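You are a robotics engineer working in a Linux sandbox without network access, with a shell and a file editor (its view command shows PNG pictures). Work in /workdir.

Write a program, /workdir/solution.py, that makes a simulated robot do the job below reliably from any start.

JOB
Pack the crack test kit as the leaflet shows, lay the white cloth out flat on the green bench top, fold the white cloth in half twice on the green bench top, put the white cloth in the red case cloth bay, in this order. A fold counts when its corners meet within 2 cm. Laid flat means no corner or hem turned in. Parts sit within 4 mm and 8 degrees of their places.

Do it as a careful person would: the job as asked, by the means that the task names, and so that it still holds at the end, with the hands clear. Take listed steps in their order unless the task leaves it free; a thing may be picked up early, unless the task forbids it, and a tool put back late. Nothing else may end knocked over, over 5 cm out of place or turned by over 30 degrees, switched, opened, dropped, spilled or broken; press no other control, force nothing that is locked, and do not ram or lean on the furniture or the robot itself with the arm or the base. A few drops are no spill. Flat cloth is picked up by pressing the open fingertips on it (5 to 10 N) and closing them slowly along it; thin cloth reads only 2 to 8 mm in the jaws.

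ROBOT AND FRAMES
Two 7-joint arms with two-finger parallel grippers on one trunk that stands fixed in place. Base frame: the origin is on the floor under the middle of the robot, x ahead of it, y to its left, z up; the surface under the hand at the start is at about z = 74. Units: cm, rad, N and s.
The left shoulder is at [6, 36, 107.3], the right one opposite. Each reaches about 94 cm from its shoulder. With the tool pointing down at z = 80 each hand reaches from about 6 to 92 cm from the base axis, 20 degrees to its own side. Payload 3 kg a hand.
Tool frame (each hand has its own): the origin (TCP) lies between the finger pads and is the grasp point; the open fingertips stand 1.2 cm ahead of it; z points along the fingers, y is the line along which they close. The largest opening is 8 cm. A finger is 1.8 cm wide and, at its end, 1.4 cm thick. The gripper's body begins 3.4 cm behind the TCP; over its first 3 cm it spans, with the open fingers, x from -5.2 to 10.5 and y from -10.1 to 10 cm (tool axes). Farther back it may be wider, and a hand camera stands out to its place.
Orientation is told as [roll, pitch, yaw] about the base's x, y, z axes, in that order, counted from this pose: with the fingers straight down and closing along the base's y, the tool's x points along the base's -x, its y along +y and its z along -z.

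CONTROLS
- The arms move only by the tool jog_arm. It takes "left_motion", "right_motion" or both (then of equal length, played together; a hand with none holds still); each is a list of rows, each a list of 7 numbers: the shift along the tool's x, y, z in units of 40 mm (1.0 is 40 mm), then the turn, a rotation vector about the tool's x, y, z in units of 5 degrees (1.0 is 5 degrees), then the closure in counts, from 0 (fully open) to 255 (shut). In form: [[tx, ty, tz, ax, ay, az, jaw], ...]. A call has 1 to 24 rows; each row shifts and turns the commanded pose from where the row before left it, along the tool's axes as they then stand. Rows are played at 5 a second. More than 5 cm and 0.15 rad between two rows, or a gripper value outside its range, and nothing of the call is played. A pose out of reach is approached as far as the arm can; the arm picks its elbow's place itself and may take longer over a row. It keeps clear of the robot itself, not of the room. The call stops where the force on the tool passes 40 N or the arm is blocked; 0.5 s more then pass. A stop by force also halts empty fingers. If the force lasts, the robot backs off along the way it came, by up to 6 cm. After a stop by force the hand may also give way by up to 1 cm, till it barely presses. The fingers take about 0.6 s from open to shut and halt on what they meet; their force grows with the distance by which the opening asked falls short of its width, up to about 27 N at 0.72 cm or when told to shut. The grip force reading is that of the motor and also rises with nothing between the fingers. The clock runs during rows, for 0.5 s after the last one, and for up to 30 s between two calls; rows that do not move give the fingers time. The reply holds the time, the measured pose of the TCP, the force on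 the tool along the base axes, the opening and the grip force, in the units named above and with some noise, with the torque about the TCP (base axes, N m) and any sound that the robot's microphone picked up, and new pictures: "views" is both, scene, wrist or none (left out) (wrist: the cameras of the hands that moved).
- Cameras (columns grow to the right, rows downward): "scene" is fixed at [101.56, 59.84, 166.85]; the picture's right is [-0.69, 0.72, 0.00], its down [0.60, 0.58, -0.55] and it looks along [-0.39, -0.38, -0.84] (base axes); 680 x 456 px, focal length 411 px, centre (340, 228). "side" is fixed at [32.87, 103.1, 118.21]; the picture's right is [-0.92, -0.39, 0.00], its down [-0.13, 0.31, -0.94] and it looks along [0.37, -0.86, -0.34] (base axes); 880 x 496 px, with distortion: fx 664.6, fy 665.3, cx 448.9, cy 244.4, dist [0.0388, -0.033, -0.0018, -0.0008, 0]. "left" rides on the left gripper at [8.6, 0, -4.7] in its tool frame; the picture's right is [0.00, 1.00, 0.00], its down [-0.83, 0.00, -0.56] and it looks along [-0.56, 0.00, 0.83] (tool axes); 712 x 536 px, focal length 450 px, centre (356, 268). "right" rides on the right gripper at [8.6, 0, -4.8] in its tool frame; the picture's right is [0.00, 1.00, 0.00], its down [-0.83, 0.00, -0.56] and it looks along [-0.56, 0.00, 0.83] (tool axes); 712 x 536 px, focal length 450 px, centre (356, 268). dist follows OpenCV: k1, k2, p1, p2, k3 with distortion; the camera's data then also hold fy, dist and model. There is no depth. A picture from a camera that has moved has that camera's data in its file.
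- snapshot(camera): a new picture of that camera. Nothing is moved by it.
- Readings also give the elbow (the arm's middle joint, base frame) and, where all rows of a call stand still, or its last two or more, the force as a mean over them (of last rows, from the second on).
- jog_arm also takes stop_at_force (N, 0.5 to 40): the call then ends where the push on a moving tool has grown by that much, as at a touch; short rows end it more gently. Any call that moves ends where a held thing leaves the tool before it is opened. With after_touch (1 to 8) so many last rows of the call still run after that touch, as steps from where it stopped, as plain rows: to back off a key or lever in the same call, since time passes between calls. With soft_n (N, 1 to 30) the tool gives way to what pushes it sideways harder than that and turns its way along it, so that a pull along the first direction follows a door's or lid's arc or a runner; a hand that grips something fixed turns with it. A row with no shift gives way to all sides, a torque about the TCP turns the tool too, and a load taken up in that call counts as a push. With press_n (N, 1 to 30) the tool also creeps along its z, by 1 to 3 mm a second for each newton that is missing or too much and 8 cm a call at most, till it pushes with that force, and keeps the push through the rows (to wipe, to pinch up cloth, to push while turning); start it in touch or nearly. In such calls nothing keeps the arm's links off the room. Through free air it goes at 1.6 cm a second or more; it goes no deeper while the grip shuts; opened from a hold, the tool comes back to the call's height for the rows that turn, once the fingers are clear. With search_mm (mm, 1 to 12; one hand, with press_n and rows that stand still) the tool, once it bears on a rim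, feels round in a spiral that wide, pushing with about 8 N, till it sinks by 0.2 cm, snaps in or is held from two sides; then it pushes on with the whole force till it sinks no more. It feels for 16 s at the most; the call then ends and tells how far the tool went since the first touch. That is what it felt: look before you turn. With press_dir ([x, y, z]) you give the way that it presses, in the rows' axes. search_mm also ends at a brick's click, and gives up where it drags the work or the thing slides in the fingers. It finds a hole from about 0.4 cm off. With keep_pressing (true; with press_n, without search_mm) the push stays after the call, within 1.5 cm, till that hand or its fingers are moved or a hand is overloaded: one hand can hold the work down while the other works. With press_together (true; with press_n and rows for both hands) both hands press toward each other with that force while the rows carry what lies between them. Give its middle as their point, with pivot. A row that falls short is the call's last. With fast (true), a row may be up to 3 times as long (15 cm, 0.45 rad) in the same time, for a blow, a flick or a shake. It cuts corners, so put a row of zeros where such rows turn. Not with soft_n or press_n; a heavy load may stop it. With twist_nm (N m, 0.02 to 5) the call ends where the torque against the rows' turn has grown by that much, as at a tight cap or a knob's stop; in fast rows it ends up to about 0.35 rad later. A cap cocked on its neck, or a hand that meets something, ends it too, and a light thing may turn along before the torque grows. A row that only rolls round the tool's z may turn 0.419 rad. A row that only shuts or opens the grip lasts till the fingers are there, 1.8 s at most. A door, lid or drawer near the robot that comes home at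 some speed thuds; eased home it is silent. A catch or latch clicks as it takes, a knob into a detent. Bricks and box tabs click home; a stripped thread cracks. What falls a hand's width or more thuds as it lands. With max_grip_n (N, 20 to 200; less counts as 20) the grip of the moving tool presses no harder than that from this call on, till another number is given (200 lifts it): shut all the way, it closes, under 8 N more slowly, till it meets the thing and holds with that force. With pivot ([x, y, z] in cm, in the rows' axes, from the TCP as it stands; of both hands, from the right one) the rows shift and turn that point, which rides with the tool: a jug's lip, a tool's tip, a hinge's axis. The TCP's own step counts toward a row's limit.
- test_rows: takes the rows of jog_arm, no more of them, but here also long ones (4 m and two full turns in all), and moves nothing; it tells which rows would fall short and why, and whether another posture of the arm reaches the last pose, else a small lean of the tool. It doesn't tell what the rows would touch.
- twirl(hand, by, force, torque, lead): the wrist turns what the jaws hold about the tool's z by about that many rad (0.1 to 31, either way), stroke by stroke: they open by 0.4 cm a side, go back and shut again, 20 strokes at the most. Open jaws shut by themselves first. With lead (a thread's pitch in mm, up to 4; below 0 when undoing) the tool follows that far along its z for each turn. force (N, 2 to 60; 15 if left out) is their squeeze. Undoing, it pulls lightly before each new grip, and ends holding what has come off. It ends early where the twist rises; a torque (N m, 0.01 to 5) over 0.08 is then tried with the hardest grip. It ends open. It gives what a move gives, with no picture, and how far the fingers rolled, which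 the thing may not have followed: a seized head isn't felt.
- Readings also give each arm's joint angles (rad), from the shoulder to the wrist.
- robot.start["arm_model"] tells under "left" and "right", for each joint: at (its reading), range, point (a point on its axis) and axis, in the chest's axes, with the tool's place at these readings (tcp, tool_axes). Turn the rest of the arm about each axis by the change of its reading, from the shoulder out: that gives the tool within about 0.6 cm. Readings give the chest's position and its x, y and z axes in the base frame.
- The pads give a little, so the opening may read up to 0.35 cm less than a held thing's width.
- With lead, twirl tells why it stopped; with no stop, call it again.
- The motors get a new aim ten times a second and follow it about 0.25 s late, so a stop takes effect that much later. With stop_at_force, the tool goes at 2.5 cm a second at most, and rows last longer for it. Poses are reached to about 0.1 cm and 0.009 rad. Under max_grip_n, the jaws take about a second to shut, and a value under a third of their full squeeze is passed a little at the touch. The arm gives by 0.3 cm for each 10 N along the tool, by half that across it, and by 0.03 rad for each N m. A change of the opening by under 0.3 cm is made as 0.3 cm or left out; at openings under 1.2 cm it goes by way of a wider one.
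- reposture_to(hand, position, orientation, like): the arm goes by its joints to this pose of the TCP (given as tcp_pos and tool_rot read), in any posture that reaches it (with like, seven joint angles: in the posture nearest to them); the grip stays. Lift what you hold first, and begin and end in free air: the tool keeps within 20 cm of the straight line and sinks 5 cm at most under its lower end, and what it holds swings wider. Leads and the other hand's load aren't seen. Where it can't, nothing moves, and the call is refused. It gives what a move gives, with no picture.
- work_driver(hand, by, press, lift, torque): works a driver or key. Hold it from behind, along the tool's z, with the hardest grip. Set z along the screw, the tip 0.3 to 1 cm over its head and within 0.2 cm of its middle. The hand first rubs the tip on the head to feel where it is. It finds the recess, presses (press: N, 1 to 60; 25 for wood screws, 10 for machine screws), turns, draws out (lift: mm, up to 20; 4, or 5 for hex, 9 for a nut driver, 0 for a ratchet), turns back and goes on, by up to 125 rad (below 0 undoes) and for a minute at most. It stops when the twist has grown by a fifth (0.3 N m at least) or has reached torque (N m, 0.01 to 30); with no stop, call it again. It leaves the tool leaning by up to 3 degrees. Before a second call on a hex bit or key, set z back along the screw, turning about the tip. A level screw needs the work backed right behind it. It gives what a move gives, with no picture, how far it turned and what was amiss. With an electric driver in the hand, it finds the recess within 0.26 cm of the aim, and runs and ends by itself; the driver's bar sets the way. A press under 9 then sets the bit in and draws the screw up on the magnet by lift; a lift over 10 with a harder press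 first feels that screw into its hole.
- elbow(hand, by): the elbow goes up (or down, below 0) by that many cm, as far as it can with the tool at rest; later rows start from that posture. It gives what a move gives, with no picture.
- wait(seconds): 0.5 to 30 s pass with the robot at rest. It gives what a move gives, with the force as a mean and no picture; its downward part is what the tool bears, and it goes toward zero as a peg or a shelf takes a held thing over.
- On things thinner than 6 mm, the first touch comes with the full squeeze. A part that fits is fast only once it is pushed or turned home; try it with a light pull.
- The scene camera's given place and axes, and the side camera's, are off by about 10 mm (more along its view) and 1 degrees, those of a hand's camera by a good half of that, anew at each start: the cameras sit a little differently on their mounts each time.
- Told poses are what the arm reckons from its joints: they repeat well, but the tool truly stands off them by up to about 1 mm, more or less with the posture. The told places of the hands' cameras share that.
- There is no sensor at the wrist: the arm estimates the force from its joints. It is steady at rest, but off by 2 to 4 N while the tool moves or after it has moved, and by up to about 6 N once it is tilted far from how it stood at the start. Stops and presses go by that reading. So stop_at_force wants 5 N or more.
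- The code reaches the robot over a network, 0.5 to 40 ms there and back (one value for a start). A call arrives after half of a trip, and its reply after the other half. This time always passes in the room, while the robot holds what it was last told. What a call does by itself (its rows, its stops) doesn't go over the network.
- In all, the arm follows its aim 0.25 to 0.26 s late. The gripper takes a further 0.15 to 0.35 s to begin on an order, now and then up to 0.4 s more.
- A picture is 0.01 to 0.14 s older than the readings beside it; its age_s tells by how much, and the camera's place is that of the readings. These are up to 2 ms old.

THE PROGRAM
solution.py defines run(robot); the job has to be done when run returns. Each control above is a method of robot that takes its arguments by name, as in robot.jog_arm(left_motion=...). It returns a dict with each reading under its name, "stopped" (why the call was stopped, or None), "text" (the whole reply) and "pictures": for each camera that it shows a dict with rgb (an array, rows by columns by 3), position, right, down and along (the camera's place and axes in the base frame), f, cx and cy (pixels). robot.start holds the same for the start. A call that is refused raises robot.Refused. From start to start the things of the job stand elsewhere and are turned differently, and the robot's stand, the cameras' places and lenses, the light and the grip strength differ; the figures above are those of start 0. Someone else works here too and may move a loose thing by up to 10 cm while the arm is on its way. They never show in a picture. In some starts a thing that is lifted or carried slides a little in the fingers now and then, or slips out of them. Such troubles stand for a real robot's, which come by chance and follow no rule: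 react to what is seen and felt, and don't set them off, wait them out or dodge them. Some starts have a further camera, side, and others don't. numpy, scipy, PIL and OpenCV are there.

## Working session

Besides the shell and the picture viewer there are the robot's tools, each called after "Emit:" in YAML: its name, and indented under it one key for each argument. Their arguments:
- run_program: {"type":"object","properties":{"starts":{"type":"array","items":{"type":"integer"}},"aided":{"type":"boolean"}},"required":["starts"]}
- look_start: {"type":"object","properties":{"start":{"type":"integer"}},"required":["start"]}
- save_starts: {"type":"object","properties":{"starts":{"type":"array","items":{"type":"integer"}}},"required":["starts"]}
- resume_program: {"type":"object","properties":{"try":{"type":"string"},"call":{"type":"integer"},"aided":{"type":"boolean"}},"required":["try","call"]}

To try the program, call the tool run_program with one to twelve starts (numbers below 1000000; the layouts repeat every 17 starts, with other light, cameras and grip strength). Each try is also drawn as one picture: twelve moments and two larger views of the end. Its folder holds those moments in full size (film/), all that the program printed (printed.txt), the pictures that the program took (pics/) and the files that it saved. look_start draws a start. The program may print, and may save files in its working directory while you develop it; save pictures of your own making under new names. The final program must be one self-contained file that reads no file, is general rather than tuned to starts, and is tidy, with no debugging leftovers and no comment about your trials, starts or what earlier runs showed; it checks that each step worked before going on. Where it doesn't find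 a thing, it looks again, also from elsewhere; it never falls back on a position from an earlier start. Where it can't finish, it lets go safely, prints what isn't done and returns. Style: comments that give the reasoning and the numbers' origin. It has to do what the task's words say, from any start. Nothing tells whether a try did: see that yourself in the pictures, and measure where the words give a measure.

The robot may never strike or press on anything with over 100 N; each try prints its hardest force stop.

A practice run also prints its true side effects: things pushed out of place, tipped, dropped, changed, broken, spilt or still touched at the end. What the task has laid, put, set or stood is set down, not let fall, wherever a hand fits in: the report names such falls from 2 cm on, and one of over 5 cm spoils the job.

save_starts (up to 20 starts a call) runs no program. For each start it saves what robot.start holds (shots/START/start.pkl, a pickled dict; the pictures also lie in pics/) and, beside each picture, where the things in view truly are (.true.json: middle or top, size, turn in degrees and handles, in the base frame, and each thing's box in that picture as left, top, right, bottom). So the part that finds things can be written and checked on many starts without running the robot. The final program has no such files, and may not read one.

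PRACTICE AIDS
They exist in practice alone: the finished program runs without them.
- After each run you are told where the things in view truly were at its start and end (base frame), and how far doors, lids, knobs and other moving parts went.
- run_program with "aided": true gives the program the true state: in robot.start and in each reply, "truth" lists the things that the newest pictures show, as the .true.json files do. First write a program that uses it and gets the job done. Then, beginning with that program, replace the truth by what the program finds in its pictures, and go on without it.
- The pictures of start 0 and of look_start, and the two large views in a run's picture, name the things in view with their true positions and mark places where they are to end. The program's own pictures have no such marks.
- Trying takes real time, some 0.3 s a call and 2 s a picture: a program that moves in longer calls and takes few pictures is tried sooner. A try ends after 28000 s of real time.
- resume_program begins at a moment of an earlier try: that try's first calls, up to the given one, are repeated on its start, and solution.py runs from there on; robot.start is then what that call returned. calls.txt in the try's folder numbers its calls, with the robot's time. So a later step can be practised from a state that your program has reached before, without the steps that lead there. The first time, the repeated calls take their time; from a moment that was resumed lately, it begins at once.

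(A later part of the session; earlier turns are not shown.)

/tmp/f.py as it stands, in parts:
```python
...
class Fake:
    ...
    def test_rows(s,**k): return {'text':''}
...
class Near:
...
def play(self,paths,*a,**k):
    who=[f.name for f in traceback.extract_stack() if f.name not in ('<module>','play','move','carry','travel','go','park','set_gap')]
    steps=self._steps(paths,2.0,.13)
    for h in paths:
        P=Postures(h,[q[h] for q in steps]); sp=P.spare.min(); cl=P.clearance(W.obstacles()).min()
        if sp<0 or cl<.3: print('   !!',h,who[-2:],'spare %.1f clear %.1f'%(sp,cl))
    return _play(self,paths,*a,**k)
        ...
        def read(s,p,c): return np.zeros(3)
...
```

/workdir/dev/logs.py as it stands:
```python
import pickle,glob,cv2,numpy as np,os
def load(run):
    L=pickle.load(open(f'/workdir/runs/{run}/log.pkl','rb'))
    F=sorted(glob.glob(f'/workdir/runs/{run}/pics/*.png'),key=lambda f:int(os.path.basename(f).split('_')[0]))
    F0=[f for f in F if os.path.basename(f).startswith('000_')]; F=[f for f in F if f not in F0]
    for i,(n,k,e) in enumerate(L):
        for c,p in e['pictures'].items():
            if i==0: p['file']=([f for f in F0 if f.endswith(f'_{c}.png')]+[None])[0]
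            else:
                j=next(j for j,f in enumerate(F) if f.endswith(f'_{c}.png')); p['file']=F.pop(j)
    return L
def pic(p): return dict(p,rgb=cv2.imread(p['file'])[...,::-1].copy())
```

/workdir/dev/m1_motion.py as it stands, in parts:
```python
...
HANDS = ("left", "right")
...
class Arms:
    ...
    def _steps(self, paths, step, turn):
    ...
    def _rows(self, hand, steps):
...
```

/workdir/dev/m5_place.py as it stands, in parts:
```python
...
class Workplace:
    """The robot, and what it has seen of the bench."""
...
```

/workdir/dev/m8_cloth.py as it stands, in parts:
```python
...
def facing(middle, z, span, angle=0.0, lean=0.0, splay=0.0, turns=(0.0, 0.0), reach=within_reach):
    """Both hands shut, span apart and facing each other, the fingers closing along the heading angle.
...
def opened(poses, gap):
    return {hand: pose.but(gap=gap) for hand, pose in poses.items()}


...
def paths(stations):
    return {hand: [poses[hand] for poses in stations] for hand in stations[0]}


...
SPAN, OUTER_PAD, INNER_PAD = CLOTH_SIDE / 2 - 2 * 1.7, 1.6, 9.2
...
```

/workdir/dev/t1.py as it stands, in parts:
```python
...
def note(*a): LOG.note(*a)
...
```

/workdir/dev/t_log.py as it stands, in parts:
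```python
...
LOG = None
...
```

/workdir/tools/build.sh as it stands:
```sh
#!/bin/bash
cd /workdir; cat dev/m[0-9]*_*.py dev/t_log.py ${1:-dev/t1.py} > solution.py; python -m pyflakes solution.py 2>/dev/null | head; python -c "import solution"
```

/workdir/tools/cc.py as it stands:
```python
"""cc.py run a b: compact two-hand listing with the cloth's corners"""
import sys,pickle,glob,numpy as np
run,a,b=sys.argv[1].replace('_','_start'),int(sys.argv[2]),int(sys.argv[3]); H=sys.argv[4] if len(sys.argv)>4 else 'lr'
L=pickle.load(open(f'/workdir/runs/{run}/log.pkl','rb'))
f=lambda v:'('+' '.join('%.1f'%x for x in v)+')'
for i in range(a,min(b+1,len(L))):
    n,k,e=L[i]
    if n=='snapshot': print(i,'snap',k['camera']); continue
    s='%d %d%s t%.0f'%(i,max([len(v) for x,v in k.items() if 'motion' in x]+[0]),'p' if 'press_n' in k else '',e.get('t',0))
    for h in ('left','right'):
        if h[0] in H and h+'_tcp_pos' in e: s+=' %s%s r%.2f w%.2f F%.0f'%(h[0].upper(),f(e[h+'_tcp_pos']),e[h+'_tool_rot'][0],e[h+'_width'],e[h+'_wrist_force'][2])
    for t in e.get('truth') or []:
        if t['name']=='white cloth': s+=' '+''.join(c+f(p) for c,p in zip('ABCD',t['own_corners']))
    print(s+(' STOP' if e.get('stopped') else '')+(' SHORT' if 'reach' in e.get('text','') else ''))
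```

```bash
cd /workdir && cat dev/m7_sheet.py dev/m5_place.py dev/m9_main.py
```

```text
# ---------------------------------------------------------------- seeing the cloth

CLOTH_SIDE = 37.0
STRIPE = 0.85
CELL = 0.1


def left_of(v):
    return np.array([-v[1], v[0]])


def bearing_of(v):
    return math.atan2(v[1], v[0])


def line_through(points):
    line = cv2.fitLine(points.astype(np.float32), cv2.DIST_HUBER, 0.1, 0.01, 0.01).ravel().astype(float)
    return line[2:], line[:2]


def crossing(first, second):
    (p, u), (q, v) = first, second
    return p + u * ((q - p) @ left_of(v)) / (u @ left_of(v))


@dataclass(frozen=True)
class Corner:
    """A corner of the cloth's outline, the ways its two legs run, and how unlike a true corner it is."""
    xy: np.ndarray
    legs: tuple
    doubt: float


class Sheet:
    """The cloth from above. The pictures are projected on the level z between the places low and high,
    each spot from the one that sees it most steeply; the cloth is the largest pale patch off the columns."""

    def __init__(self, views, low, high, z, columns=()):
        self.low = np.array(low)
        xs, ys = (np.arange(a, b, CELL) for a, b in zip(low, high))
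        spots = lattice(xs, ys, [z]).reshape(len(xs), len(ys), 3)
        steepest, cover, self.light, self.blue = np.zeros((4, len(xs), len(ys)), np.float32)
        for view in views:
            pixels = np.clip(view.project(spots), -9, 9999).astype(np.float32)
            pale = (1 - view.map("bench")) * (1 - view.map("red")) * (1 - view.map("dark"))
            free, pale, tones = (cv2.remap(layer, pixels, None, cv2.INTER_LINEAR) for layer in (view.map("free"), pale, view.tones))
            steep = (free > 0.99) * unit(view.eye - spots)[..., 2]
            better = steep > steepest
            steepest[better], cover[better] = steep[better], pale[better]
            self.light[better], self.blue[better] = tones[better, 2], tones[better, 1] - tones[better, 0]
        coarse = spots[::5, ::5]
        taken = np.min([np.ones(coarse.shape[:2])] + [column.distance(coarse) for column in columns], axis=0) < 0.4
        cover[np.kron(taken, np.ones((5, 5), bool))[:len(xs), :len(ys)]] = 0
        patches, _ = ndimage.label(ndimage.binary_opening(cv2.GaussianBlur(cover, (0, 0), 1) > 0.5, iterations=2))
        self.mask = ndimage.binary_fill_holes(patches == 1 + np.bincount(patches.ravel(), minlength=2)[1:].argmax())
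        self.area = self.mask.sum() * CELL ** 2
        # Less than half the twice folded cloth is no cloth.
        self.found = self.area > CLOTH_SIDE ** 2 / 8
        self.whole = self.found and not (ndimage.binary_dilation(self.mask, iterations=4) & (steepest == 0)).any()
        if self.found:
            contour = max(cv2.findContours(self.mask.astype(np.uint8), cv2.RETR_EXTERNAL, cv2.CHAIN_APPROX_NONE)[0], key=len)
            ring = ndimage.gaussian_filter1d(self.low + CELL * contour[:, 0, ::-1], 1.5, axis=0, mode="wrap")
            run = np.r_[0, np.cumsum(np.linalg.norm(np.diff(ring, axis=0), axis=1))]
            self.outline = np.transpose([np.interp(np.arange(0, run[-1], CELL), run, ring[:, i]) for i in (0, 1)])
            self.middle = self.low + CELL * np.argwhere(self.mask).mean(0)
            self.depth = CELL * ndimage.distance_transform_edt(self.mask)

    def read(self, layer, xy):
        return ndimage.map_coordinates(layer, np.moveaxis((xy - self.low) / CELL, -1, 0), order=1)

    def profile(self, layer, xy, along, steps):
        """The layer along a line through xy, as a mean over 1.2 cm across it."""
        return self.read(layer, xy + steps[:, None, None] * along + np.linspace(-0.6, 0.6, 7)[:, None] * left_of(along)).mean(1)

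    def edge(self, xy, outward):
        """How far outward from xy the cloth ends; 0 where no edge is seen within 4 cm."""
        steps = np.arange(-4, 4.01, CELL / 2)
        covered = self.profile(self.mask.astype(float), xy, outward, steps) > 0.5
        return steps[covered].max() if covered.any() and not covered[-1] else 0.0

    def stripe(self, xy, along):
        """How far along from xy the middle of the nearest blue stripe lies."""
        steps = np.arange(-4, 4.01, CELL / 2)
        blue = ndimage.gaussian_filter1d(self.profile(self.blue, xy, along, steps), STRIPE / CELL)
        return steps[np.argmax(np.where(np.abs(steps) < 2.5, blue, -9))]

    def inner_spots(self, depth):
        """Spots 1 cm apart that lie at least this far inside the outline."""
        return self.low + np.argwhere(self.depth[::10, ::10] > depth) * 10 * CELL

    def corners(self):
        """The outline's corners, the likeliest first. A true corner is square, its hems are straight and
        the pattern runs along them; where a crease meets a hem, that hem runs slantwise into the corner."""
        ring, reach, corners = self.outline, round(3.5 / CELL), []
        ahead, back = (unit(np.roll(ring, shift, 0) - ring) for shift in (-reach, reach))
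        sharpness = np.where(self.read(self.depth, ring + ahead + back) > 0, dot(ahead, back), -1)
        for index in np.flatnonzero((sharpness > -0.6) & (sharpness == ndimage.maximum_filter1d(sharpness, reach, mode="wrap"))):
            sides = [ring[(index + way * np.arange(6, reach)) % len(ring)] for way in (1, -1)]
            lines = [line_through(side) for side in sides]
            legs = tuple(u * np.sign(u @ (p - ring[index])) for p, u in lines)
            if abs(legs[0] @ legs[1]) < 0.7:
                xy, steps = crossing(*lines), np.arange(0.5, 3.7, 0.2)
                light = self.read(self.light, xy + steps[:, None, None] * legs[0] + steps[:, None] * legs[1])
                slantwise = (light - light.mean(0) - light.mean(1)[:, None] + light.mean()).std()
                crooked = max(np.std((side - p) @ left_of(u)) for side, (p, u) in zip(sides, lines))
                corners.append(Corner(xy, legs, abs(legs[0] @ legs[1]) / 0.3 + slantwise / 0.03 + crooked / 0.1))
        return sorted(corners, key=lambda corner: corner.doubt)

    def quad(self, angle):
        """The four sides' crossings, near left, near right, far right and far left for one who faces about
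        the heading angle, and the heading that is truly square to the cloth."""
        middle, _, degrees = cv2.minAreaRect(self.outline.astype(np.float32))
        angle += wrap(math.radians(degrees) - angle, math.pi / 2)
        local = (self.outline - middle) @ turn_z(angle)[:2, :2]
        local /= np.abs(local).max(0)
        lines = [line_through(self.outline[(local[:, axis] * sign > 0) & (np.abs(local[:, 1 - axis]) < np.minimum(0.8, np.abs(local[:, axis])))])
                 for axis, sign in ((1, 1), (0, -1), (1, -1), (0, 1))]
        corners = np.array([crossing(lines[i], lines[(i + 1) % 4]) for i in range(4)])
        return corners, bearing_of(corners[2] + corners[3] - corners[0] - corners[1])

    def misfit(self, angle, depth, width):
        """By how much its sides are shorter and longer than those of a rectangle, and its corners blunt."""
        corners = self.quad(angle)[0]
        excess = np.linalg.norm(corners - np.roll(corners, -1, 0), axis=1) - [width, depth, width, depth]
        return -excess.min(), excess.max(), np.linalg.norm(self.outline - corners[:, None], axis=2).min(1).max()


# ---------------------------------------------------------------- the workplace

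PARKED = {"left": Pose(np.array([36.0, 52.0, 110.0])), "right": Pose(np.array([36.0, -52.0, 110.0]))}
# The joints there with the elbow up; the arms are mirror images, so one list does for both.
PARKED_JOINTS = [-0.49, -0.85, 0.0, 2.6, 0.0, 1.4, -0.49]
# Where the hand camera looks, from the case's middle, and with which heading.
CASE_VIEWS = [((4, -2), 1.2), ((4, -2), -0.2), ((4, -4), -1.6), ((10, -6), -3.0)]
PART_VIEWS = [((15, -32), -3.3), ((-8, -32), -3.1), ((0, -32), -1.5)]
FURTHER_VIEWS = [[((0, -5), -1.0), ((12, -22), -0.3), ((-5, -48), -1.0)], [((18, -45), -0.6), ((-5, 20), 0.0), ((-8, -25), 0.3)]]
FOUND = 0.5
# Until the parts are found, anything as tall as a can may stand anywhere.
ANYWHERE = [Column(np.array([65.0, 0.0]), BENCH_Z + 15.5, (45.0, 80.0))]


class Workplace:
    """The robot, and what it has seen of the bench."""

    def __init__(self, robot):
        self.robot, self.arms = robot, Arms(robot)
        self.cameras = {hand: Camera() for hand in HANDS}
        self.case, self.near_edge, self.pockets = None, None, {}
        self.parts, self.overview = {}, []
        self.leaflet = []
        self.unknown = ANYWHERE
        self.doing = 0

    def obstacles(self, without=None):
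        parts = [part.column for name, part in self.parts.items() if name != without]
        return parts + self.leaflet + self.unknown + (self.case.columns if self.case else [])

    def travel(self, hand, goal, load=None, without=None, margin=3.0):
        """Takes a hand to a pose through free air. Returns why it stopped, or None."""
        return self.arms.move(hand, *route(hand, self.arms.aim[hand], goal, self.obstacles(without), load, margin), turn=0.145)

    def park(self, hand):
        arms = self.arms
        stuck = np.linalg.norm(arms.aim[hand].p - PARKED[hand].p) > 3 and self.travel(hand, PARKED[hand])
        if stuck:
            arms.move(hand, arms.aim[hand].at_height(PARKED[hand].p[2]))
        if stuck or arms.twist(hand) > 0.4:
            arms.reposture(hand, PARKED[hand], PARKED_JOINTS)

    def go(self, hand, goal):
        """The same for an empty hand that works alone; the other one makes way first."""
        self.park(OTHER[hand])
        stopped = FELL_SHORT if self.arms.twist(hand) > 1.25 else self.travel(hand, goal)
        if stopped != FELL_SHORT:
            return stopped
        self.park(hand)
        return self.travel(hand, goal)

    def look(self, hand):
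        picture = self.robot.snapshot(camera=hand)["pictures"][hand]
        return View(picture, self.cameras[hand], self.arms.measured(hand).but(gap=self.arms.width(hand)))

    def look_at(self, hand, xy, distance, yaw):
        poses = [looking(hand, xy, distance + farther, yaw) for farther in (0, 4, 8, 12)]
        self.go(hand, poses[np.argmax(np.minimum(Postures(hand, poses).clearance(self.obstacles()), 3.0))])
        return self.look(hand)

    def find_case(self):
        """Finds the case, and calibrates the left camera on it. Returns the views."""
        for xy in [(50, 26), (62, 26), (50, 10), (50, 42), (55, -5)]:
            views = [self.look_at("left", xy, 48, 0.0)]
            case, support = search_case(views)
            if support > 0.35:
                views += [self.look_at("left", case.xy(offset), 39, yaw) for offset, yaw in CASE_VIEWS]
                case, support = calibrate(views, case, (1.0, 1.0, 0.05), self.parts.values())
                if support > 0.6:
                    self.case = case
                    return views
        raise Unfinished("the case is not to be seen")

    def follow_case(self):
        """Finds the case again, as it may have been moved; what is packed has gone along. Returns the views."""
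        views = [self.look_at("left", self.case.xy((2, -2)), 44, yaw) for yaw in (0.0, -1.0)]
        case, support = self.case.fitted(views, self.parts.values())
        if support < 0.6:
            case, support = search_case(views)
        if support < 0.4:
            raise Unfinished("the case is not to be seen")
        self.case = case
        self.parts = {name: self.home(part.kind) if part.sunk else part for name, part in self.parts.items()}
        return views

    def calibrate_right_camera(self):
        for distance in (44, 50):
            views = [self.look_at("right", self.case.xy((3, -5)), distance, yaw) for yaw in (0.4, 1.4)]
            if calibrate(views, self.case, (0, 0, 0), self.parts.values())[1] > 0.6:
                return

    def survey(self):
        """Finds everything but the cloth."""
        views = self.find_case()
        self.read_tags(views)
        self.leaflet = search_leaflet(views, self.case)[0]
        self.calibrate_right_camera()
        self.find_parts(KINDS)
        self.leaflet, score = search_leaflet(views + self.overview, self.case)
        if score < FOUND:
            self.leaflet = [Column(self.case.xy((32, 4)), BENCH_Z + 26.5, (12.0, 30.0))]
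        self.near_edge, score = search_near_edge(views + self.overview, self.case)
        if score < FOUND:
            raise Unfinished("the bench's near edge is not to be seen")

    def read_tags(self, views):
        """Each can belongs in the pocket that is tagged with its colour."""
        spots = np.array([at(self.case.xy(tag), Case.CAN_FOAM) for tag in Case.TAGS])[:, None] + lattice([0], [-1, 0, 1], [0])
        colours = ("blue", "red", "white")
        shares = agreement(views, lambda eye: [(colour, spots) for colour in colours])
        self.pockets = {colour + " can": Case.CAN_POCKETS[share.argmax()] for colour, share in zip(colours, shares)}
        if len(set(self.pockets.values())) < 3:
            raise Unfinished("the pockets' tags cannot be told apart")
        self.pockets.update(Case.SMALL_POCKETS)

    def home(self, kind):
        """The part as it is to sit in its pocket."""
        pocket = self.pockets[kind.name]
        rim = Case.CAN_FOAM if pocket in Case.CAN_POCKETS else Case.LOW_FOAM
        return Part(kind, at(self.case.xy(pocket), Case.FLOOR), turn_z(self.case.yaw), rim - Case.FLOOR)

    def others(self, kind):
        return [part for name, part in self.parts.items() if name != kind.name]

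    def resting_places(self):
        """Points, 0.4 cm apart, of the bench and of the case's floor and foam."""
        xy = self.case.middle + lattice(np.arange(-22, 41, 0.4), np.arange(-70, 36, 0.4))
        places = np.c_[xy, np.full(len(xy), BENCH_Z)]
        places[self.case.footprint.distance(places) < 0, 2] = Case.FLOOR
        for foam in self.case.columns[-2:]:
            places[foam.distance(places) < 0, 2] = foam.top
        return places

    def find_parts(self, kinds):
        """Finds these parts, on the bench at first, then in the case too and from further places."""
        for kind in kinds:
            self.parts.pop(kind.name, None)
        self.overview, self.unknown, places = [], ANYWHERE, self.resting_places()
        for round_, spots in enumerate([PART_VIEWS] + FURTHER_VIEWS):
            self.overview += [self.look_at("left", self.case.xy(offset), 48, yaw) for offset, yaw in spots]
            for kind in kinds:
                if kind.name not in self.parts:
                    self._find_part(kind, places if round_ else places[places[:, 2] == BENCH_Z], round_ > 0)
            if len(self.parts) == len(KINDS):
                self.unknown = []
                return
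        raise Unfinished("not to be seen: " + ", ".join(kind.name for kind in kinds if kind.name not in self.parts))

    def _find_part(self, kind, places, thorough):
        best = None, 0.0
        for attitude in attitudes(kind):
            if best[1] < 0.8:
                best = max(best, search_part(kind, self.overview, places, attitude, self.others(kind)), key=lambda found: found[1])
        if best[1] > (FOUND if thorough else 0.65):
            self.parts[kind.name] = best[0]


# ---------------------------------------------------------------- the job

def stow_cloth(w):
    """After a mishap the cloth is spread and folded anew."""
    for _ in range(3):
        try:
            w.doing = 1
            flat = lay_flat(w)
            w.doing = 2
            square = fold_to_square(w, fold_to_strip(w, flat))
            w.doing = 3
            return put_in_bay(w, square)
        except Mishap as mishap:
            reason = mishap
            drop_over_bench(w)
    raise Unfinished(reason)


STEPS = ["packing the kit", "laying the cloth flat", "folding it twice", "putting it in the bay"]


def run(robot):
    w = Workplace(robot)
    try:
        w.survey()
        pack(w)
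        stow_cloth(w)
    except Unfinished as reason:
        print(f"Not done: {', '.join(STEPS[w.doing:])} ({reason}).")
    for hand in HANDS:
        w.park(hand)
```

```bash
cd /workdir
cat > dev/x1.py <<'E'
@logged
def run(robot):
    w = Workplace(robot); A = w.arms
    same = lambda hand, pose: pose
    for y in (-32, -22, -12, -2):
        hov = opened(facing(np.array([42., y]), 100, SPAN, 0, 0, 0.2, reach=same), 5)
        A.play(paths([opened(facing(np.array([48., y]), 104, 40, 0, 0, 0.2, reach=same), 5), hov]))
        for x in (21, 26, 31):
            line = 'y%d x%d ' % (y, x)
            for splay in (0.2, 0.45):
                for lean in (0.0, 0.25, 0.5):
                    g = [opened(facing(np.array([x, y]), z, SPAN, 0, lean, splay, reach=same), 5) for z in (92, 73.5)]
                    steps = A._steps(paths(g), 400.0, 10.0)
                    t = robot.test_rows(**{h + '_motion': A._rows(h, steps) for h in HANDS})['text']
                    LOG.note(y, x, splay, lean, t[:700])
                    line += ' %s' % ('X' if 'fall short' in t else 'ok')
                line += ' |'
            print(line)
E
cat dev/x_util.py dev/x1.py > /tmp/x.py; bash tools/build.sh /tmp/x.py; echo "VAR={}" >/dev/null
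```

```text
(no output)
```

Emit:
run_program:
  starts: [14]
  aided: true

```text
start 14: the program ran to its end; ended at 14 s after 76 calls; force stops 0; side effects: none; picture: runs/057_start14/film.png
truly, at the start (base frame, cm): blue cleaner can middle [47.8, 9.8, 81.5], turned -33.0 degrees; red dye can middle [28.6, -4.8, 81.5], turned 111.0 degrees; white developer can middle [57.6, 8.9, 81.5], turned 161.0 degrees; inspection torch middle [46.4, -5.0, 79.6], turned -57.0 degrees; stand magnifier middle [31.2, 6.5, 76.3], turned 35.0 degrees; brass block brush middle [38.3, 2.7, 76.0], turned -9.0 degrees; white cloth middle [51.3, -22.9, 74.6], its own corners [[40.0, -21.6, 74.2], [32.4, -37.3, 74.1], [64.5, -27.2, 74.1], [70.5, -6.8, 74.1]], 54% lying open; green bench top top [55.5, 5.0, 74.0], turned -90.0 degrees; red case cloth bay top [40.9, 38.8, 74.4], turned -90.0 degrees; red case middle [45.5, 35.0, 76.4], turned -90.0 degrees; test kit leaflet middle [74.3, 44.5, 87.3], turned -91.0 degrees
truly, at the end (base frame, cm): blue cleaner can middle [47.8, 9.8, 81.5], turned -33.0 degrees; red dye can middle [28.6, -4.8, 81.5], turned 111.0 degrees; white developer can middle [57.6, 8.9, 81.5], turned 161.0 degrees; inspection torch middle [46.4, -5.0, 79.6], turned -57.0 degrees; stand magnifier middle [31.2, 6.5, 76.3], turned 35.0 degrees; brass block brush middle [38.3, 2.7, 76.0], turned -9.0 degrees; white cloth middle [51.3, -22.9, 74.6], its own corners [[40.0, -21.6, 74.2], [32.4, -37.3, 74.1], [64.5, -27.2, 74.1], [70.5, -6.8, 74.1]], 54% lying open; green bench top top [55.5, 5.0, 74.0], turned -90.0 degrees; red case cloth bay top [40.9, 38.8, 74.4], turned -90.0 degrees; red case middle [45.5, 35.0, 76.4], turned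 -90.0 degrees
y-32 x21  X X X | X X X |
y-32 x26  X X X | X X X |
y-32 x31  X X X | ok X X |
y-22 x21  X X X | X X X |
y-22 x26  X X X | X X X |
y-22 x31  X X X | X X X |
y-12 x21  X X X | X X X |
y-12 x26  X X X | X X X |
y-12 x31  ok X X | ok X X |
y-2 x21  ok X X | X X X |
y-2 x26  ok ok X | ok X X |
y-2 x31  ok ok ok | ok ok ok |
```

```bash
cd /workdir && cut -c1-420 runs/057_start14/notes.txt | awk 'NR%3==2' | head -30
```

```text
[3 4s] -32 21 0.20 0.25 left hand would fall short: row 2 (row 2: the arm would meet the robot's body; short by 0.7 cm and 0.0 rad; no clear posture reaches the last pose from here; it does with the tool turned by [0.017, 0.262, -0.052] rad about the base axes)
right hand would fall short: row 1, 2 (row 1: joint 4 at its end (1 is at the shoulder); short by 15.4 cm and 0.349 rad; no clear posture reaches the last pose from here)
right hand would fall short: row 1, 2 (row 1: the arm would meet the robot's body; short by 11.7 cm and 0.175 rad; no clear posture reaches the last pose from here; it does with the tool turned by [0.314, 0.332, 0.244] rad about the base axes)
[8 4s] -32 26 0.20 0.00 right hand would fall short: row 1, 2 (row 1: the arm would meet the robot's body; short by 5.0 cm and 0.0 rad; another posture of the arm reaches the last pose)
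right hand would fall short: row 1, 2 (row 1: joint 4 at its end (1 is at the shoulder); short by 10.0 cm and 0.279 rad; no clear posture reaches the last pose from here; it does with the tool turned by [-0.052, 0.506, 0.087] rad about the base axes)
right hand would fall short: row 1, 2 (row 1: the arm would meet the robot's body; short by 7.6 cm and 0.14 rad; no clear posture reaches the last pose from here; it does with the tool turned by [-0.192, 0.175, 0.035] rad about the base axes)
[14 4s] -32 31 0.20 0.00 right hand would fall short: row 1, 2 (row 1: the arm would meet the robot's body; short by 0.7 cm and 0.0 rad; another posture of the arm reaches the last pose)
[17 4s] -32 31 0.45 0.00 every row is in reach
[21 8s] -22 21 0.20 0.00 right hand would fall short: row 1, 2 (row 1: the arm would meet the robot's body; short by 10.8 cm and 0.0 rad; no clear posture reaches the last pose from here)
[23 8s] -22 21 0.20 0.50 left hand would fall short: row 1, 2 (row 1: the arm would meet the other arm; short by 11.8 cm and 0.262 rad; no clear posture reaches the last pose from here; it does with the tool turned by [0.052, 0.506, -0.087] rad about the base axes)
[25 8s] -22 21 0.45 0.25 left hand would fall short: row 2 (row 2: the arm would meet the robot's body; short by 0.9 cm and 0.0 rad; no clear posture reaches the last pose from here; it does with the tool turned by [0.035, 0.244, -0.105] rad about the base axes)
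right hand would fall short: row 1, 2 (row 1: joint 4 at its end (1 is at the shoulder); short by 14.2 cm and 0.349 rad; no clear posture reaches the last pose from here)
right hand would fall short: row 1, 2 (row 1: the arm would meet the other arm; short by 8.4 cm and 0.122 rad; no clear posture reaches the last pose from here; it does with the tool turned by [-0.192, 0.175, -0.017] rad about the base axes)
[30 8s] -22 26 0.45 0.00 right hand would fall short: row 1, 2 (row 1: joint 4 at its end (1 is at the shoulder); short by 5.2 cm and 0.087 rad; no clear posture reaches the last pose from here; it does with the tool turned by [-0.262, 0.0, 0.0] rad about the base axes)
right hand would fall short: row 1, 2 (row 1: joint 4 at its end (1 is at the shoulder); short by 9.9 cm and 0.314 rad; no clear posture reaches the last pose from here; it does with the tool turned by [-0.105, 0.471, 0.192] rad about the base axes)
[35 8s] -22 31 0.20 0.50 right hand would fall short: row 1, 2 (row 1: joint 4 at its end (1 is at the shoulder); short by 6.5 cm and 0.244 rad; another posture of the arm reaches the last pose)
[38 8s] -22 31 0.45 0.50 right hand would fall short: row 1, 2 (row 1: joint 4 at its end (1 is at the shoulder); short by 6.5 cm and 0.262 rad; another posture of the arm reaches the last pose)
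right hand would fall short: row 1, 2 (row 1: joint 4 at its end (1 is at the shoulder); short by 9.8 cm and 0.122 rad; no clear posture reaches the last pose from here; it does with the tool turned by [-0.192, 0.175, -0.017] rad about the base axes)
[43 11s] -12 21 0.45 0.00 right hand would fall short: row 1, 2 (row 1: joint 4 at its end (1 is at the shoulder); short by 8.7 cm and 0.105 rad; another posture of the arm reaches the last pose)
[45 11s] -12 21 0.45 0.50 left hand would fall short: row 2 (row 2: the arm would meet the robot's body; short by 3.0 cm and 0.0 rad; no clear posture reaches the last pose from here; it does with the tool turned by [0.105, 0.471, -0.192] rad about the base axes)
[47 11s] -12 26 0.20 0.25 right hand would fall short: row 1, 2 (row 1: joint 4 at its end (1 is at the shoulder); short by 6.1 cm and 0.087 rad; no clear posture reaches the last pose from here; it does with the tool turned by [-0.262, 0.0, -0.07] rad about the base axes)
[49 11s] -12 26 0.45 0.00 right hand would fall short: row 1, 2 (row 1: joint 4 at its end (1 is at the shoulder); short by 4.3 cm and 0.052 rad; another posture of the arm reaches the last pose)
[51 11s] -12 26 0.45 0.50 left hand would fall short: row 2 (row 2: the arm would meet the robot's body; short by 2.9 cm and 0.0 rad; no clear posture reaches the last pose from here; it does with the tool turned by [0.105, 0.471, -0.192] rad about the base axes)
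[53 11s] -12 31 0.20 0.25 right hand would fall short: row 1, 2 (row 1: joint 4 at its end (1 is at the shoulder); short by 2.0 cm and 0.035 rad; another posture of the arm reaches the last pose)
[56 11s] -12 31 0.45 0.25 right hand would fall short: row 1, 2 (row 1: joint 4 at its end (1 is at the shoulder); short by 3.1 cm and 0.087 rad; another posture of the arm reaches the last pose)
[60 14s] -2 21 0.20 0.25 left hand would fall short: row 2 (row 2: the arm would meet the robot's body; short by 0.6 cm and 0.0 rad; no clear posture reaches the last pose from here; it does with the tool turned by [0.017, 0.262, -0.052] rad about the base axes)
right hand would fall short: row 1, 2 (row 1: joint 4 at its end (1 is at the shoulder); short by 4.4 cm and 0.105 rad; no clear posture reaches the last pose from here; it does with the tool turned by [-0.052, 0.506, 0.087] rad about the base axes)
right hand would fall short: row 1, 2 (row 1: joint 4 at its end (1 is at the shoulder); short by 5.3 cm and 0.087 rad; no clear posture reaches the last pose from here; it does with the tool turned by [-0.192, 0.175, 0.035] rad about the base axes)
[65 14s] -2 26 0.20 0.00 every row is in reach
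right hand would fall short: row 2 (row 2: the arm would meet the robot's body; short by 2.7 cm and 0.0 rad; no clear posture reaches the last pose from here; it does with the tool turned by [-0.017, 0.262, 0.052] rad about the base axes)
```

```bash
cd /workdir
cat > tools/strip.py <<'E'
import sys,glob,re,ast,numpy as np
np.set_printoptions(precision=1,suppress=True,linewidth=200,sign=' ')
for d in sorted(glob.glob('/workdir/runs/%s_*'%sys.argv[1])):
    t=open(d+'/notes.txt').read().split('\n'); out=d[-8:]
    flat=None
    for i,l in enumerate(t):
        m=re.search(r'CLOTH (\w+) \S+ (\[\[.*\]\])',l)
        if m and m[1]=='flat': flat=np.array(ast.literal_eval(m[2]))
        if 'Sheet.stripe' in l: out+=' st'+l.split('->')[1]
        if m and m[1]=='strip':
            c=np.array(ast.literal_eval(m[2]))
            s=[np.linalg.norm(flat[i,:2]-flat[(i+1)%4,:2]) for i in range(4)]
            out+=' sides AB BC CD DA %s ang %.2f A-D %s B-C %s z %s'%(np.array(s),np.arctan2(*(flat[3]+flat[2]-flat[0]-flat[1])[1::-1]),c[0,:2]-c[3,:2],c[1,:2]-c[2,:2],c[:,2]-74); break
    print(out)
E
python3 tools/strip.py 056; grep -n "pinch \|pinch_middle" runs/056_start88/notes.txt runs/056_start95/notes.txt | cut -c1-150
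```

```text
start100 st -0.40 st 0.55 sides AB BC CD DA [ 36.9  36.9  37.7  36.6] ang 0.08 A-D [ 0.7  0.4] B-C [-0.6  0.8] z [ 0.4  0.3  0.1  0.5]
start101 st -0.45 st 0.50 sides AB BC CD DA [ 37.   36.9  37.9  36.9] ang 0.04 A-D [ 0.3  0.4] B-C [-0.5  0.9] z [ 0.2  0.3  0.1  0.1]
_start85 st -0.35 st 0.60 sides AB BC CD DA [ 36.9  36.7  37.8  36.7] ang 0.04 A-D [ 0.6  0.2] B-C [-0.6  0.7] z [ 0.3  0.3  0.1  0.4]
_start86 st -0.30 st 1.00 sides AB BC CD DA [ 37.   37.   37.8  36.7] ang 0.04 A-D [ 0.9  0.4] B-C [-0.4  0.9] z [ 0.2  0.4  0.1  0.1]
_start87 st -0.60 st 0.45 sides AB BC CD DA [ 37.1  36.8  37.   37. ] ang 0.11 A-D [ 1.   0.7] B-C [-0.4  0.9] z [ 0.1  0.3  0.1  0.1]
_start88 st -0.50 st -0.05 sides AB BC CD DA [ 37.   37.1  37.9  36.8] ang 0.05 A-D [ 0.4 -1.1] B-C [ 3.  -0.7] z [ 0.6  0.4  0.1  0.1]
_start90 st -0.30 st 0.30 sides AB BC CD DA [ 37.1  37.   37.8  36.8] ang 0.08 A-D [ 0.9  0.8] B-C [-0.8  0.9] z [ 0.2  0.4  0.1  0.4]
_start93 st -0.55 st 0.55 sides AB BC CD DA [ 36.8  36.7  37.5  36.8] ang 0.00 A-D [ 0.8  0.4] B-C [-0.7  1. ] z [ 0.1  0.3  0.1  0.1]
_start95 st -0.10 st -0.35 sides AB BC CD DA [ 37.1  36.9  37.2  36.9] ang 0.03 A-D [ 0.8 -0.2] B-C [ 3.1 -0.4] z [ 0.5  0.3  0.2  0.1]
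_start96 st -0.25 st 0.85 sides AB BC CD DA [ 37.2  37.   36.8  36.2] ang 0.09 A-D [ 0.9  0.4] B-C [-0.3  0.4] z [ 0.4  0.3  0.1  0.4]
_start98 st -0.55 st 0.50 sides AB BC CD DA [ 37.   37.   37.9  36.9] ang 0.06 A-D [ 0.3  0.4] B-C [-0.3  0.9] z [ 0.1  0.3  0.1  0.1]
_start99 st -0.20 st 0.60 sides AB BC CD DA [ 36.8  36.5  37.7  36.7] ang 0.05 A-D [ 0.6  0.2] B-C [-0.3  0.8] z [ 0.2  0.3  0.1  0.1]
runs/056_start88/notes.txt:85:[155 255s] pinch  -> ()
runs/056_start88/notes.txt:98:[182 318s] pinch  -> ()
runs/056_start88/notes.txt:99:[182 318s] pinch_middle_line  -> True
runs/056_start88/notes.txt:108:[210 388s] pinch  -> ()
runs/056_start88/notes.txt:126:[258 478s] pinch  -> ()
runs/056_start95/notes.txt:86:[152 257s] pinch  -> ()
runs/056_start95/notes.txt:99:[179 316s] pinch  -> ()
runs/056_start95/notes.txt:100:[179 316s] pinch_middle_line  -> True
runs/056_start95/notes.txt:109:[207 387s] pinch  -> ()
runs/056_start95/notes.txt:117:[224 444s] pinch  -> ()
runs/056_start95/notes.txt:135:[268 522s] pinch  -> ()
```

```bash
cd /workdir && cat > tools/f1.py <<'E'
import sys,glob,re,ast,pickle,numpy as np
np.set_printoptions(precision=2,suppress=True,linewidth=200,sign=' ')
for d in sorted(glob.glob('/workdir/runs/%s_*'%sys.argv[1])):
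    t=open(d+'/notes.txt').read().split('\n'); L=pickle.load(open(d+'/log.pkl','rb'))
    n=[int(l[1:].split()[0]) for l in t if 'pinch_middle_line  -> True' in l]
    if not n: continue
    n=n[0]; c=None
    for i in range(n,0,-1):
        tr=[x for x in (L[i][2].get('truth') or []) if x['name']=='white cloth']
        if tr: c=np.array(tr[0]['own_corners'])[:,:2]; break
    k=[i for i in range(n-6,n+1) if 'press_n' in L[i][1]]
    e=L[k[0]][2]; out=d[-8:]; u=c[3]+c[2]-c[0]-c[1]; u/=np.linalg.norm(u); v=np.array([-u[1],u[0]])
    for h,(a,b) in (('left',(0,3)),('right',(1,2))):
        p=np.array(e[h+'_tcp_pos'])[:2]-(c[a]+c[b])/2; out+=' %s ahead %5.2f side %5.2f w %.2f'%(h[0],p@u,p@v,L[n][2][h+'_width'])
    st=[l.split('->')[1] for l in t if 'Sheet.stripe' in l][:2]
    for l in t:
        m=re.search(r'CLOTH strip \S+ (\[\[.*\]\])',l)
        if m: s=np.array(ast.literal_eval(m[1])); out+=' A-D %s B-C %s'%(s[0,:2]-s[3,:2],s[1,:2]-s[2,:2]); break
    print(out,*st)
E
python3 tools/f1.py 056; python3 tools/f1.py 054;  python3 tools/f1.py 055
```

```text
start100 l ahead -0.19 side -2.20 w 0.23 r ahead  0.20 side  1.87 w 0.23 A-D [ 0.7  0.4] B-C [-0.6  0.8]  -0.40  0.55
start101 l ahead -0.23 side -1.96 w 0.22 r ahead  0.18 side  1.70 w 0.24 A-D [ 0.3  0.4] B-C [-0.5  0.9]  -0.45  0.50
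_start85 l ahead -0.22 side -2.32 w 0.24 r ahead  0.31 side  1.74 w 0.24 A-D [ 0.6  0.2] B-C [-0.6  0.7]  -0.35  0.60
_start86 l ahead -0.22 side -1.99 w 0.23 r ahead  0.25 side  2.01 w 0.25 A-D [ 0.9  0.4] B-C [-0.4  0.9]  -0.30  1.00
_start87 l ahead -0.24 side -2.07 w 0.22 r ahead  0.16 side  1.36 w 0.22 A-D [ 1.   0.7] B-C [-0.4  0.9]  -0.60  0.45
_start88 l ahead -0.05 side -2.79 w 0.26 r ahead -1.10 side  1.32 w 0.26 A-D [ 0.4 -1.1] B-C [ 3.  -0.7]  -0.50  -0.05
_start90 l ahead  0.01 side -2.41 w 0.23 r ahead  0.21 side  1.90 w 0.23 A-D [ 0.9  0.8] B-C [-0.8  0.9]  -0.30  0.30
_start93 l ahead -0.14 side -2.13 w 0.26 r ahead  0.33 side  1.86 w 0.22 A-D [ 0.8  0.4] B-C [-0.7  1. ]  -0.55  0.55
_start95 l ahead -0.29 side -1.88 w 0.23 r ahead -1.10 side  1.93 w 0.23 A-D [ 0.8 -0.2] B-C [ 3.1 -0.4]  -0.10  -0.35
_start96 l ahead -0.23 side -2.60 w 0.22 r ahead  0.30 side  1.48 w 0.22 A-D [ 0.9  0.4] B-C [-0.3  0.4]  -0.25  0.85
_start98 l ahead -0.07 side -2.25 w 0.26 r ahead  0.18 side  1.41 w 0.26 A-D [ 0.3  0.4] B-C [-0.3  0.9]  -0.55  0.50
_start99 l ahead -0.16 side -2.12 w 0.23 r ahead  0.23 side  1.96 w 0.23 A-D [ 0.6  0.2] B-C [-0.3  0.8]  -0.20  0.60
_start51 l ahead  0.23 side -1.98 w 0.23 r ahead  0.30 side  1.09 w 0.25 A-D [ 0.   1.5] B-C [-0.7  1.2]  -0.20  0.90
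_start53 l ahead -0.20 side -2.07 w 0.24 r ahead  0.23 side  2.01 w 0.24 A-D [ 1.1  0.9] B-C [-0.2  1.1]  -0.30  0.85
_start54 l ahead -0.25 side -1.77 w 0.24 r ahead  0.20 side  1.85 w 0.24 A-D [ 0.5  0.8] B-C [-0.3  0.9]  -0.25  0.35
_start56 l ahead -0.29 side -2.04 w 0.22 r ahead  0.31 side  1.80 w 0.25 A-D [ 1.1  0.6] B-C [-0.5  0.9]  -0.45  0.45
_start61 l ahead -0.97 side -2.07 w 0.24 r ahead  0.18 side  1.44 w 0.24 A-D [ 2.6  2.2] B-C [-1.   2.2]  -0.30  0.95
_start67 l ahead -0.11 side -2.07 w 0.24 r ahead  0.23 side  1.81 w 0.23 A-D [ 0.7  0.8] B-C [-0.3  0.8]  -0.30  0.65
_start76 l ahead 17.97 side -16.62 w 0.25 r ahead -17.45 side 16.57 w 0.25 A-D [  0. -37.] B-C [  0.3 -37.2]  0.05  1.10
_start79 l ahead -0.14 side -2.61 w 0.22 r ahead  0.22 side  1.38 w 0.22 A-D [ 1.   0.4] B-C [-0.4  0.9]  -0.25  -0.10
_start81 l ahead 17.07 side -16.76 w 0.23 r ahead -18.07 side 16.73 w 0.23 A-D [  0.  -37.2] B-C [ -0.7 -36.7]  0.10  -0.25
_start82 l ahead -0.05 side -2.00 w 0.24 r ahead  0.28 side  1.86 w 0.24 A-D [ 1.1  0.8] B-C [-0.4  1.1]  -0.10  0.85
```

```bash
cd /workdir && cat tools/shot.py; python3 tools/cc.py 056_88 170 182 | cut -c1-150; python3 tools/cc.py 056_95 168 179 | cut -c1-150
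```

```text
"""shot.py out cols scale run:call ... -> montage of the pictures of these calls, prints cloth truth"""
import sys; sys.path.insert(0,'/workdir/dev')
from logs import *
out,cols,scale=sys.argv[1],int(sys.argv[2]),float(sys.argv[3]); ims=[]; cache={}
for a in sys.argv[4:]:
    r,cs=a.split(':')
    if r not in cache: cache[r]=load(os.path.basename(glob.glob('/workdir/runs/'+r.replace('_','_start'))[0]))
    L=cache[r]
    for c in cs.split(','):
        i=int(c)
        while i>0 and not L[i][2]['pictures']: i-=1
        for p in L[i][2]['pictures'].values():
            im=cv2.resize(cv2.imread(p['file']),(int(712*scale),int(536*scale)),interpolation=cv2.INTER_AREA); cv2.putText(im,'%s:%d'%(r,i),(3,14),0,.5,(0,255,255),1); ims.append(im)
        if os.environ.get('T'):
            for t in L[i][2].get('truth') or []:
                if t['name'].endswith(os.environ['T']): print(r,i,t.get('own_corners') or t['centre'],t.get('lies_open',t.get('tilt')),t.get('top_z',''))
ims+=[ims[0]*0]*(-len(ims)%cols)
cv2.imwrite(out,np.vstack([np.hstack(ims[i:i+cols]) for i in range(0,len(ims),cols)]))
170 14 t292 L(36.0 52.0 110.0) r-0.00 w7.77 F-2 R(55.7 -23.2 115.4) r0.01 w8.00 F2 A(31.6 -4.2 74.1)B(33.2 -41.2 74.1)C(70.3 -39.6 74.1)D(68.3 -1.8 74
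171 snap right
172 7 t294 L(36.0 52.0 110.0) r-0.00 w7.77 F-2 R(54.2 -19.9 115.3) r0.01 w8.00 F3 A(31.6 -4.2 74.1)B(33.2 -41.2 74.1)C(70.3 -39.6 74.1)D(68.3 -1.8 74.
173 snap right
174 11 t298 L(36.0 52.0 110.0) r-0.00 w7.77 F-1 R(51.7 -39.1 87.9) r0.01 w4.99 F-0 A(31.6 -4.2 74.1)B(33.2 -41.2 74.1)C(70.3 -39.6 74.1)D(68.3 -1.8 74
175 18 t302 L(50.7 -5.6 88.0) r-0.00 w4.96 F-1 R(51.7 -39.1 87.9) r0.01 w4.99 F1 A(31.6 -4.2 74.1)B(33.2 -41.2 74.1)C(70.3 -39.6 74.1)D(68.3 -1.8 74.1
176 snap left
177 snap right
178 3 t304 L(50.2 -5.6 77.8) r-0.00 w4.96 F-1 R(51.0 -39.0 77.8) r0.01 w4.99 F-0 A(31.6 -4.2 74.1)B(33.2 -41.2 74.1)C(70.3 -39.6 74.1)D(68.3 -1.8 74.1
179 3 t305 L(50.2 -5.6 76.1) r-0.00 w4.96 F-0 R(51.2 -39.3 76.1) r0.01 w4.99 F1 A(31.6 -4.2 74.1)B(33.2 -41.2 74.1)C(70.3 -39.6 74.1)D(68.3 -1.8 74.1)
180 13p t308 L(50.3 -5.7 75.4) r0.00 w4.96 F11 R(51.3 -39.2 75.4) r0.00 w4.99 F12 A(31.6 -4.2 74.1)B(33.2 -41.3 74.1)C(70.3 -39.6 74.1)D(68.3 -1.8 74.
181 5p t316 L(50.2 -5.8 75.5) r0.00 w0.27 F11 R(51.2 -39.2 75.4) r0.00 w0.69 F12 A(33.8 -3.8 74.1)B(35.4 -41.3 74.1)C(68.9 -39.8 74.1)D(66.4 -1.9 74.1
182 3 t318 L(50.2 -5.6 77.2) r0.00 w0.26 F-2 R(51.2 -39.2 77.3) r0.00 w0.26 F1 A(33.8 -4.0 74.1)B(35.9 -41.4 74.1)C(69.0 -39.6 74.1)D(66.6 -1.8 74.1)
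168 snap right
169 7 t296 L(35.9 51.9 110.1) r0.00 w7.98 F-1 R(54.6 -14.5 115.2) r0.00 w7.98 F1 A(32.1 0.9 74.1)B(33.6 -36.2 74.1)C(70.5 -35.0 74.1)D(69.0 2.2 74.1)
170 snap right
171 11 t300 L(35.9 51.9 110.1) r0.00 w7.98 F-1 R(52.4 -33.8 88.0) r-0.00 w4.97 F2 A(32.1 0.9 74.1)B(33.6 -36.2 74.1)C(70.5 -35.0 74.1)D(69.0 2.2 74.1)
172 17 t304 L(50.7 -0.2 88.0) r0.00 w4.97 F-0 R(52.4 -33.8 88.0) r-0.00 w4.97 F0 A(32.1 0.9 74.1)B(33.6 -36.2 74.1)C(70.5 -35.0 74.1)D(69.0 2.2 74.1)
173 snap left
174 snap right
175 3 t306 L(50.6 -0.2 77.9) r0.00 w4.97 F-1 R(51.4 -33.8 78.0) r0.00 w4.97 F-2 A(32.1 0.9 74.1)B(33.6 -36.2 74.1)C(70.5 -35.0 74.1)D(69.0 2.2 74.1)
176 3 t307 L(50.6 -0.2 76.1) r0.00 w4.97 F-1 R(51.5 -33.8 76.1) r0.00 w4.97 F0 A(32.1 0.9 74.1)B(33.6 -36.2 74.1)C(70.5 -35.0 74.1)D(69.0 2.2 74.1)
177 13p t310 L(50.6 -0.2 75.3) r0.00 w4.99 F12 R(51.5 -33.8 75.4) r0.00 w4.99 F14 A(32.1 0.9 74.1)B(33.6 -36.2 74.1)C(70.5 -35.0 74.1)D(69.0 2.2 74.1)
178 5p t315 L(50.6 -0.3 75.3) r0.00 w0.23 F10 R(51.5 -33.8 75.4) r0.00 w0.23 F14 A(34.6 1.5 74.1)B(35.9 -36.2 74.1)C(69.0 -35.3 74.1)D(67.1 2.1 74.1)
179 3 t316 L(50.6 -0.2 77.2) r-0.00 w0.23 F0 R(51.4 -33.8 77.2) r0.01 w0.23 F-0 A(34.4 1.3 74.1)B(36.1 -36.2 74.1)C(69.2 -35.1 74.1)D(67.3 2.0 74.1)
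```

```bash
cd /workdir && python3 tools/shot.py view/a.png 3 0.7 056_88:173,176,177 056_95:170,173,174
```

```text
(no output)
```

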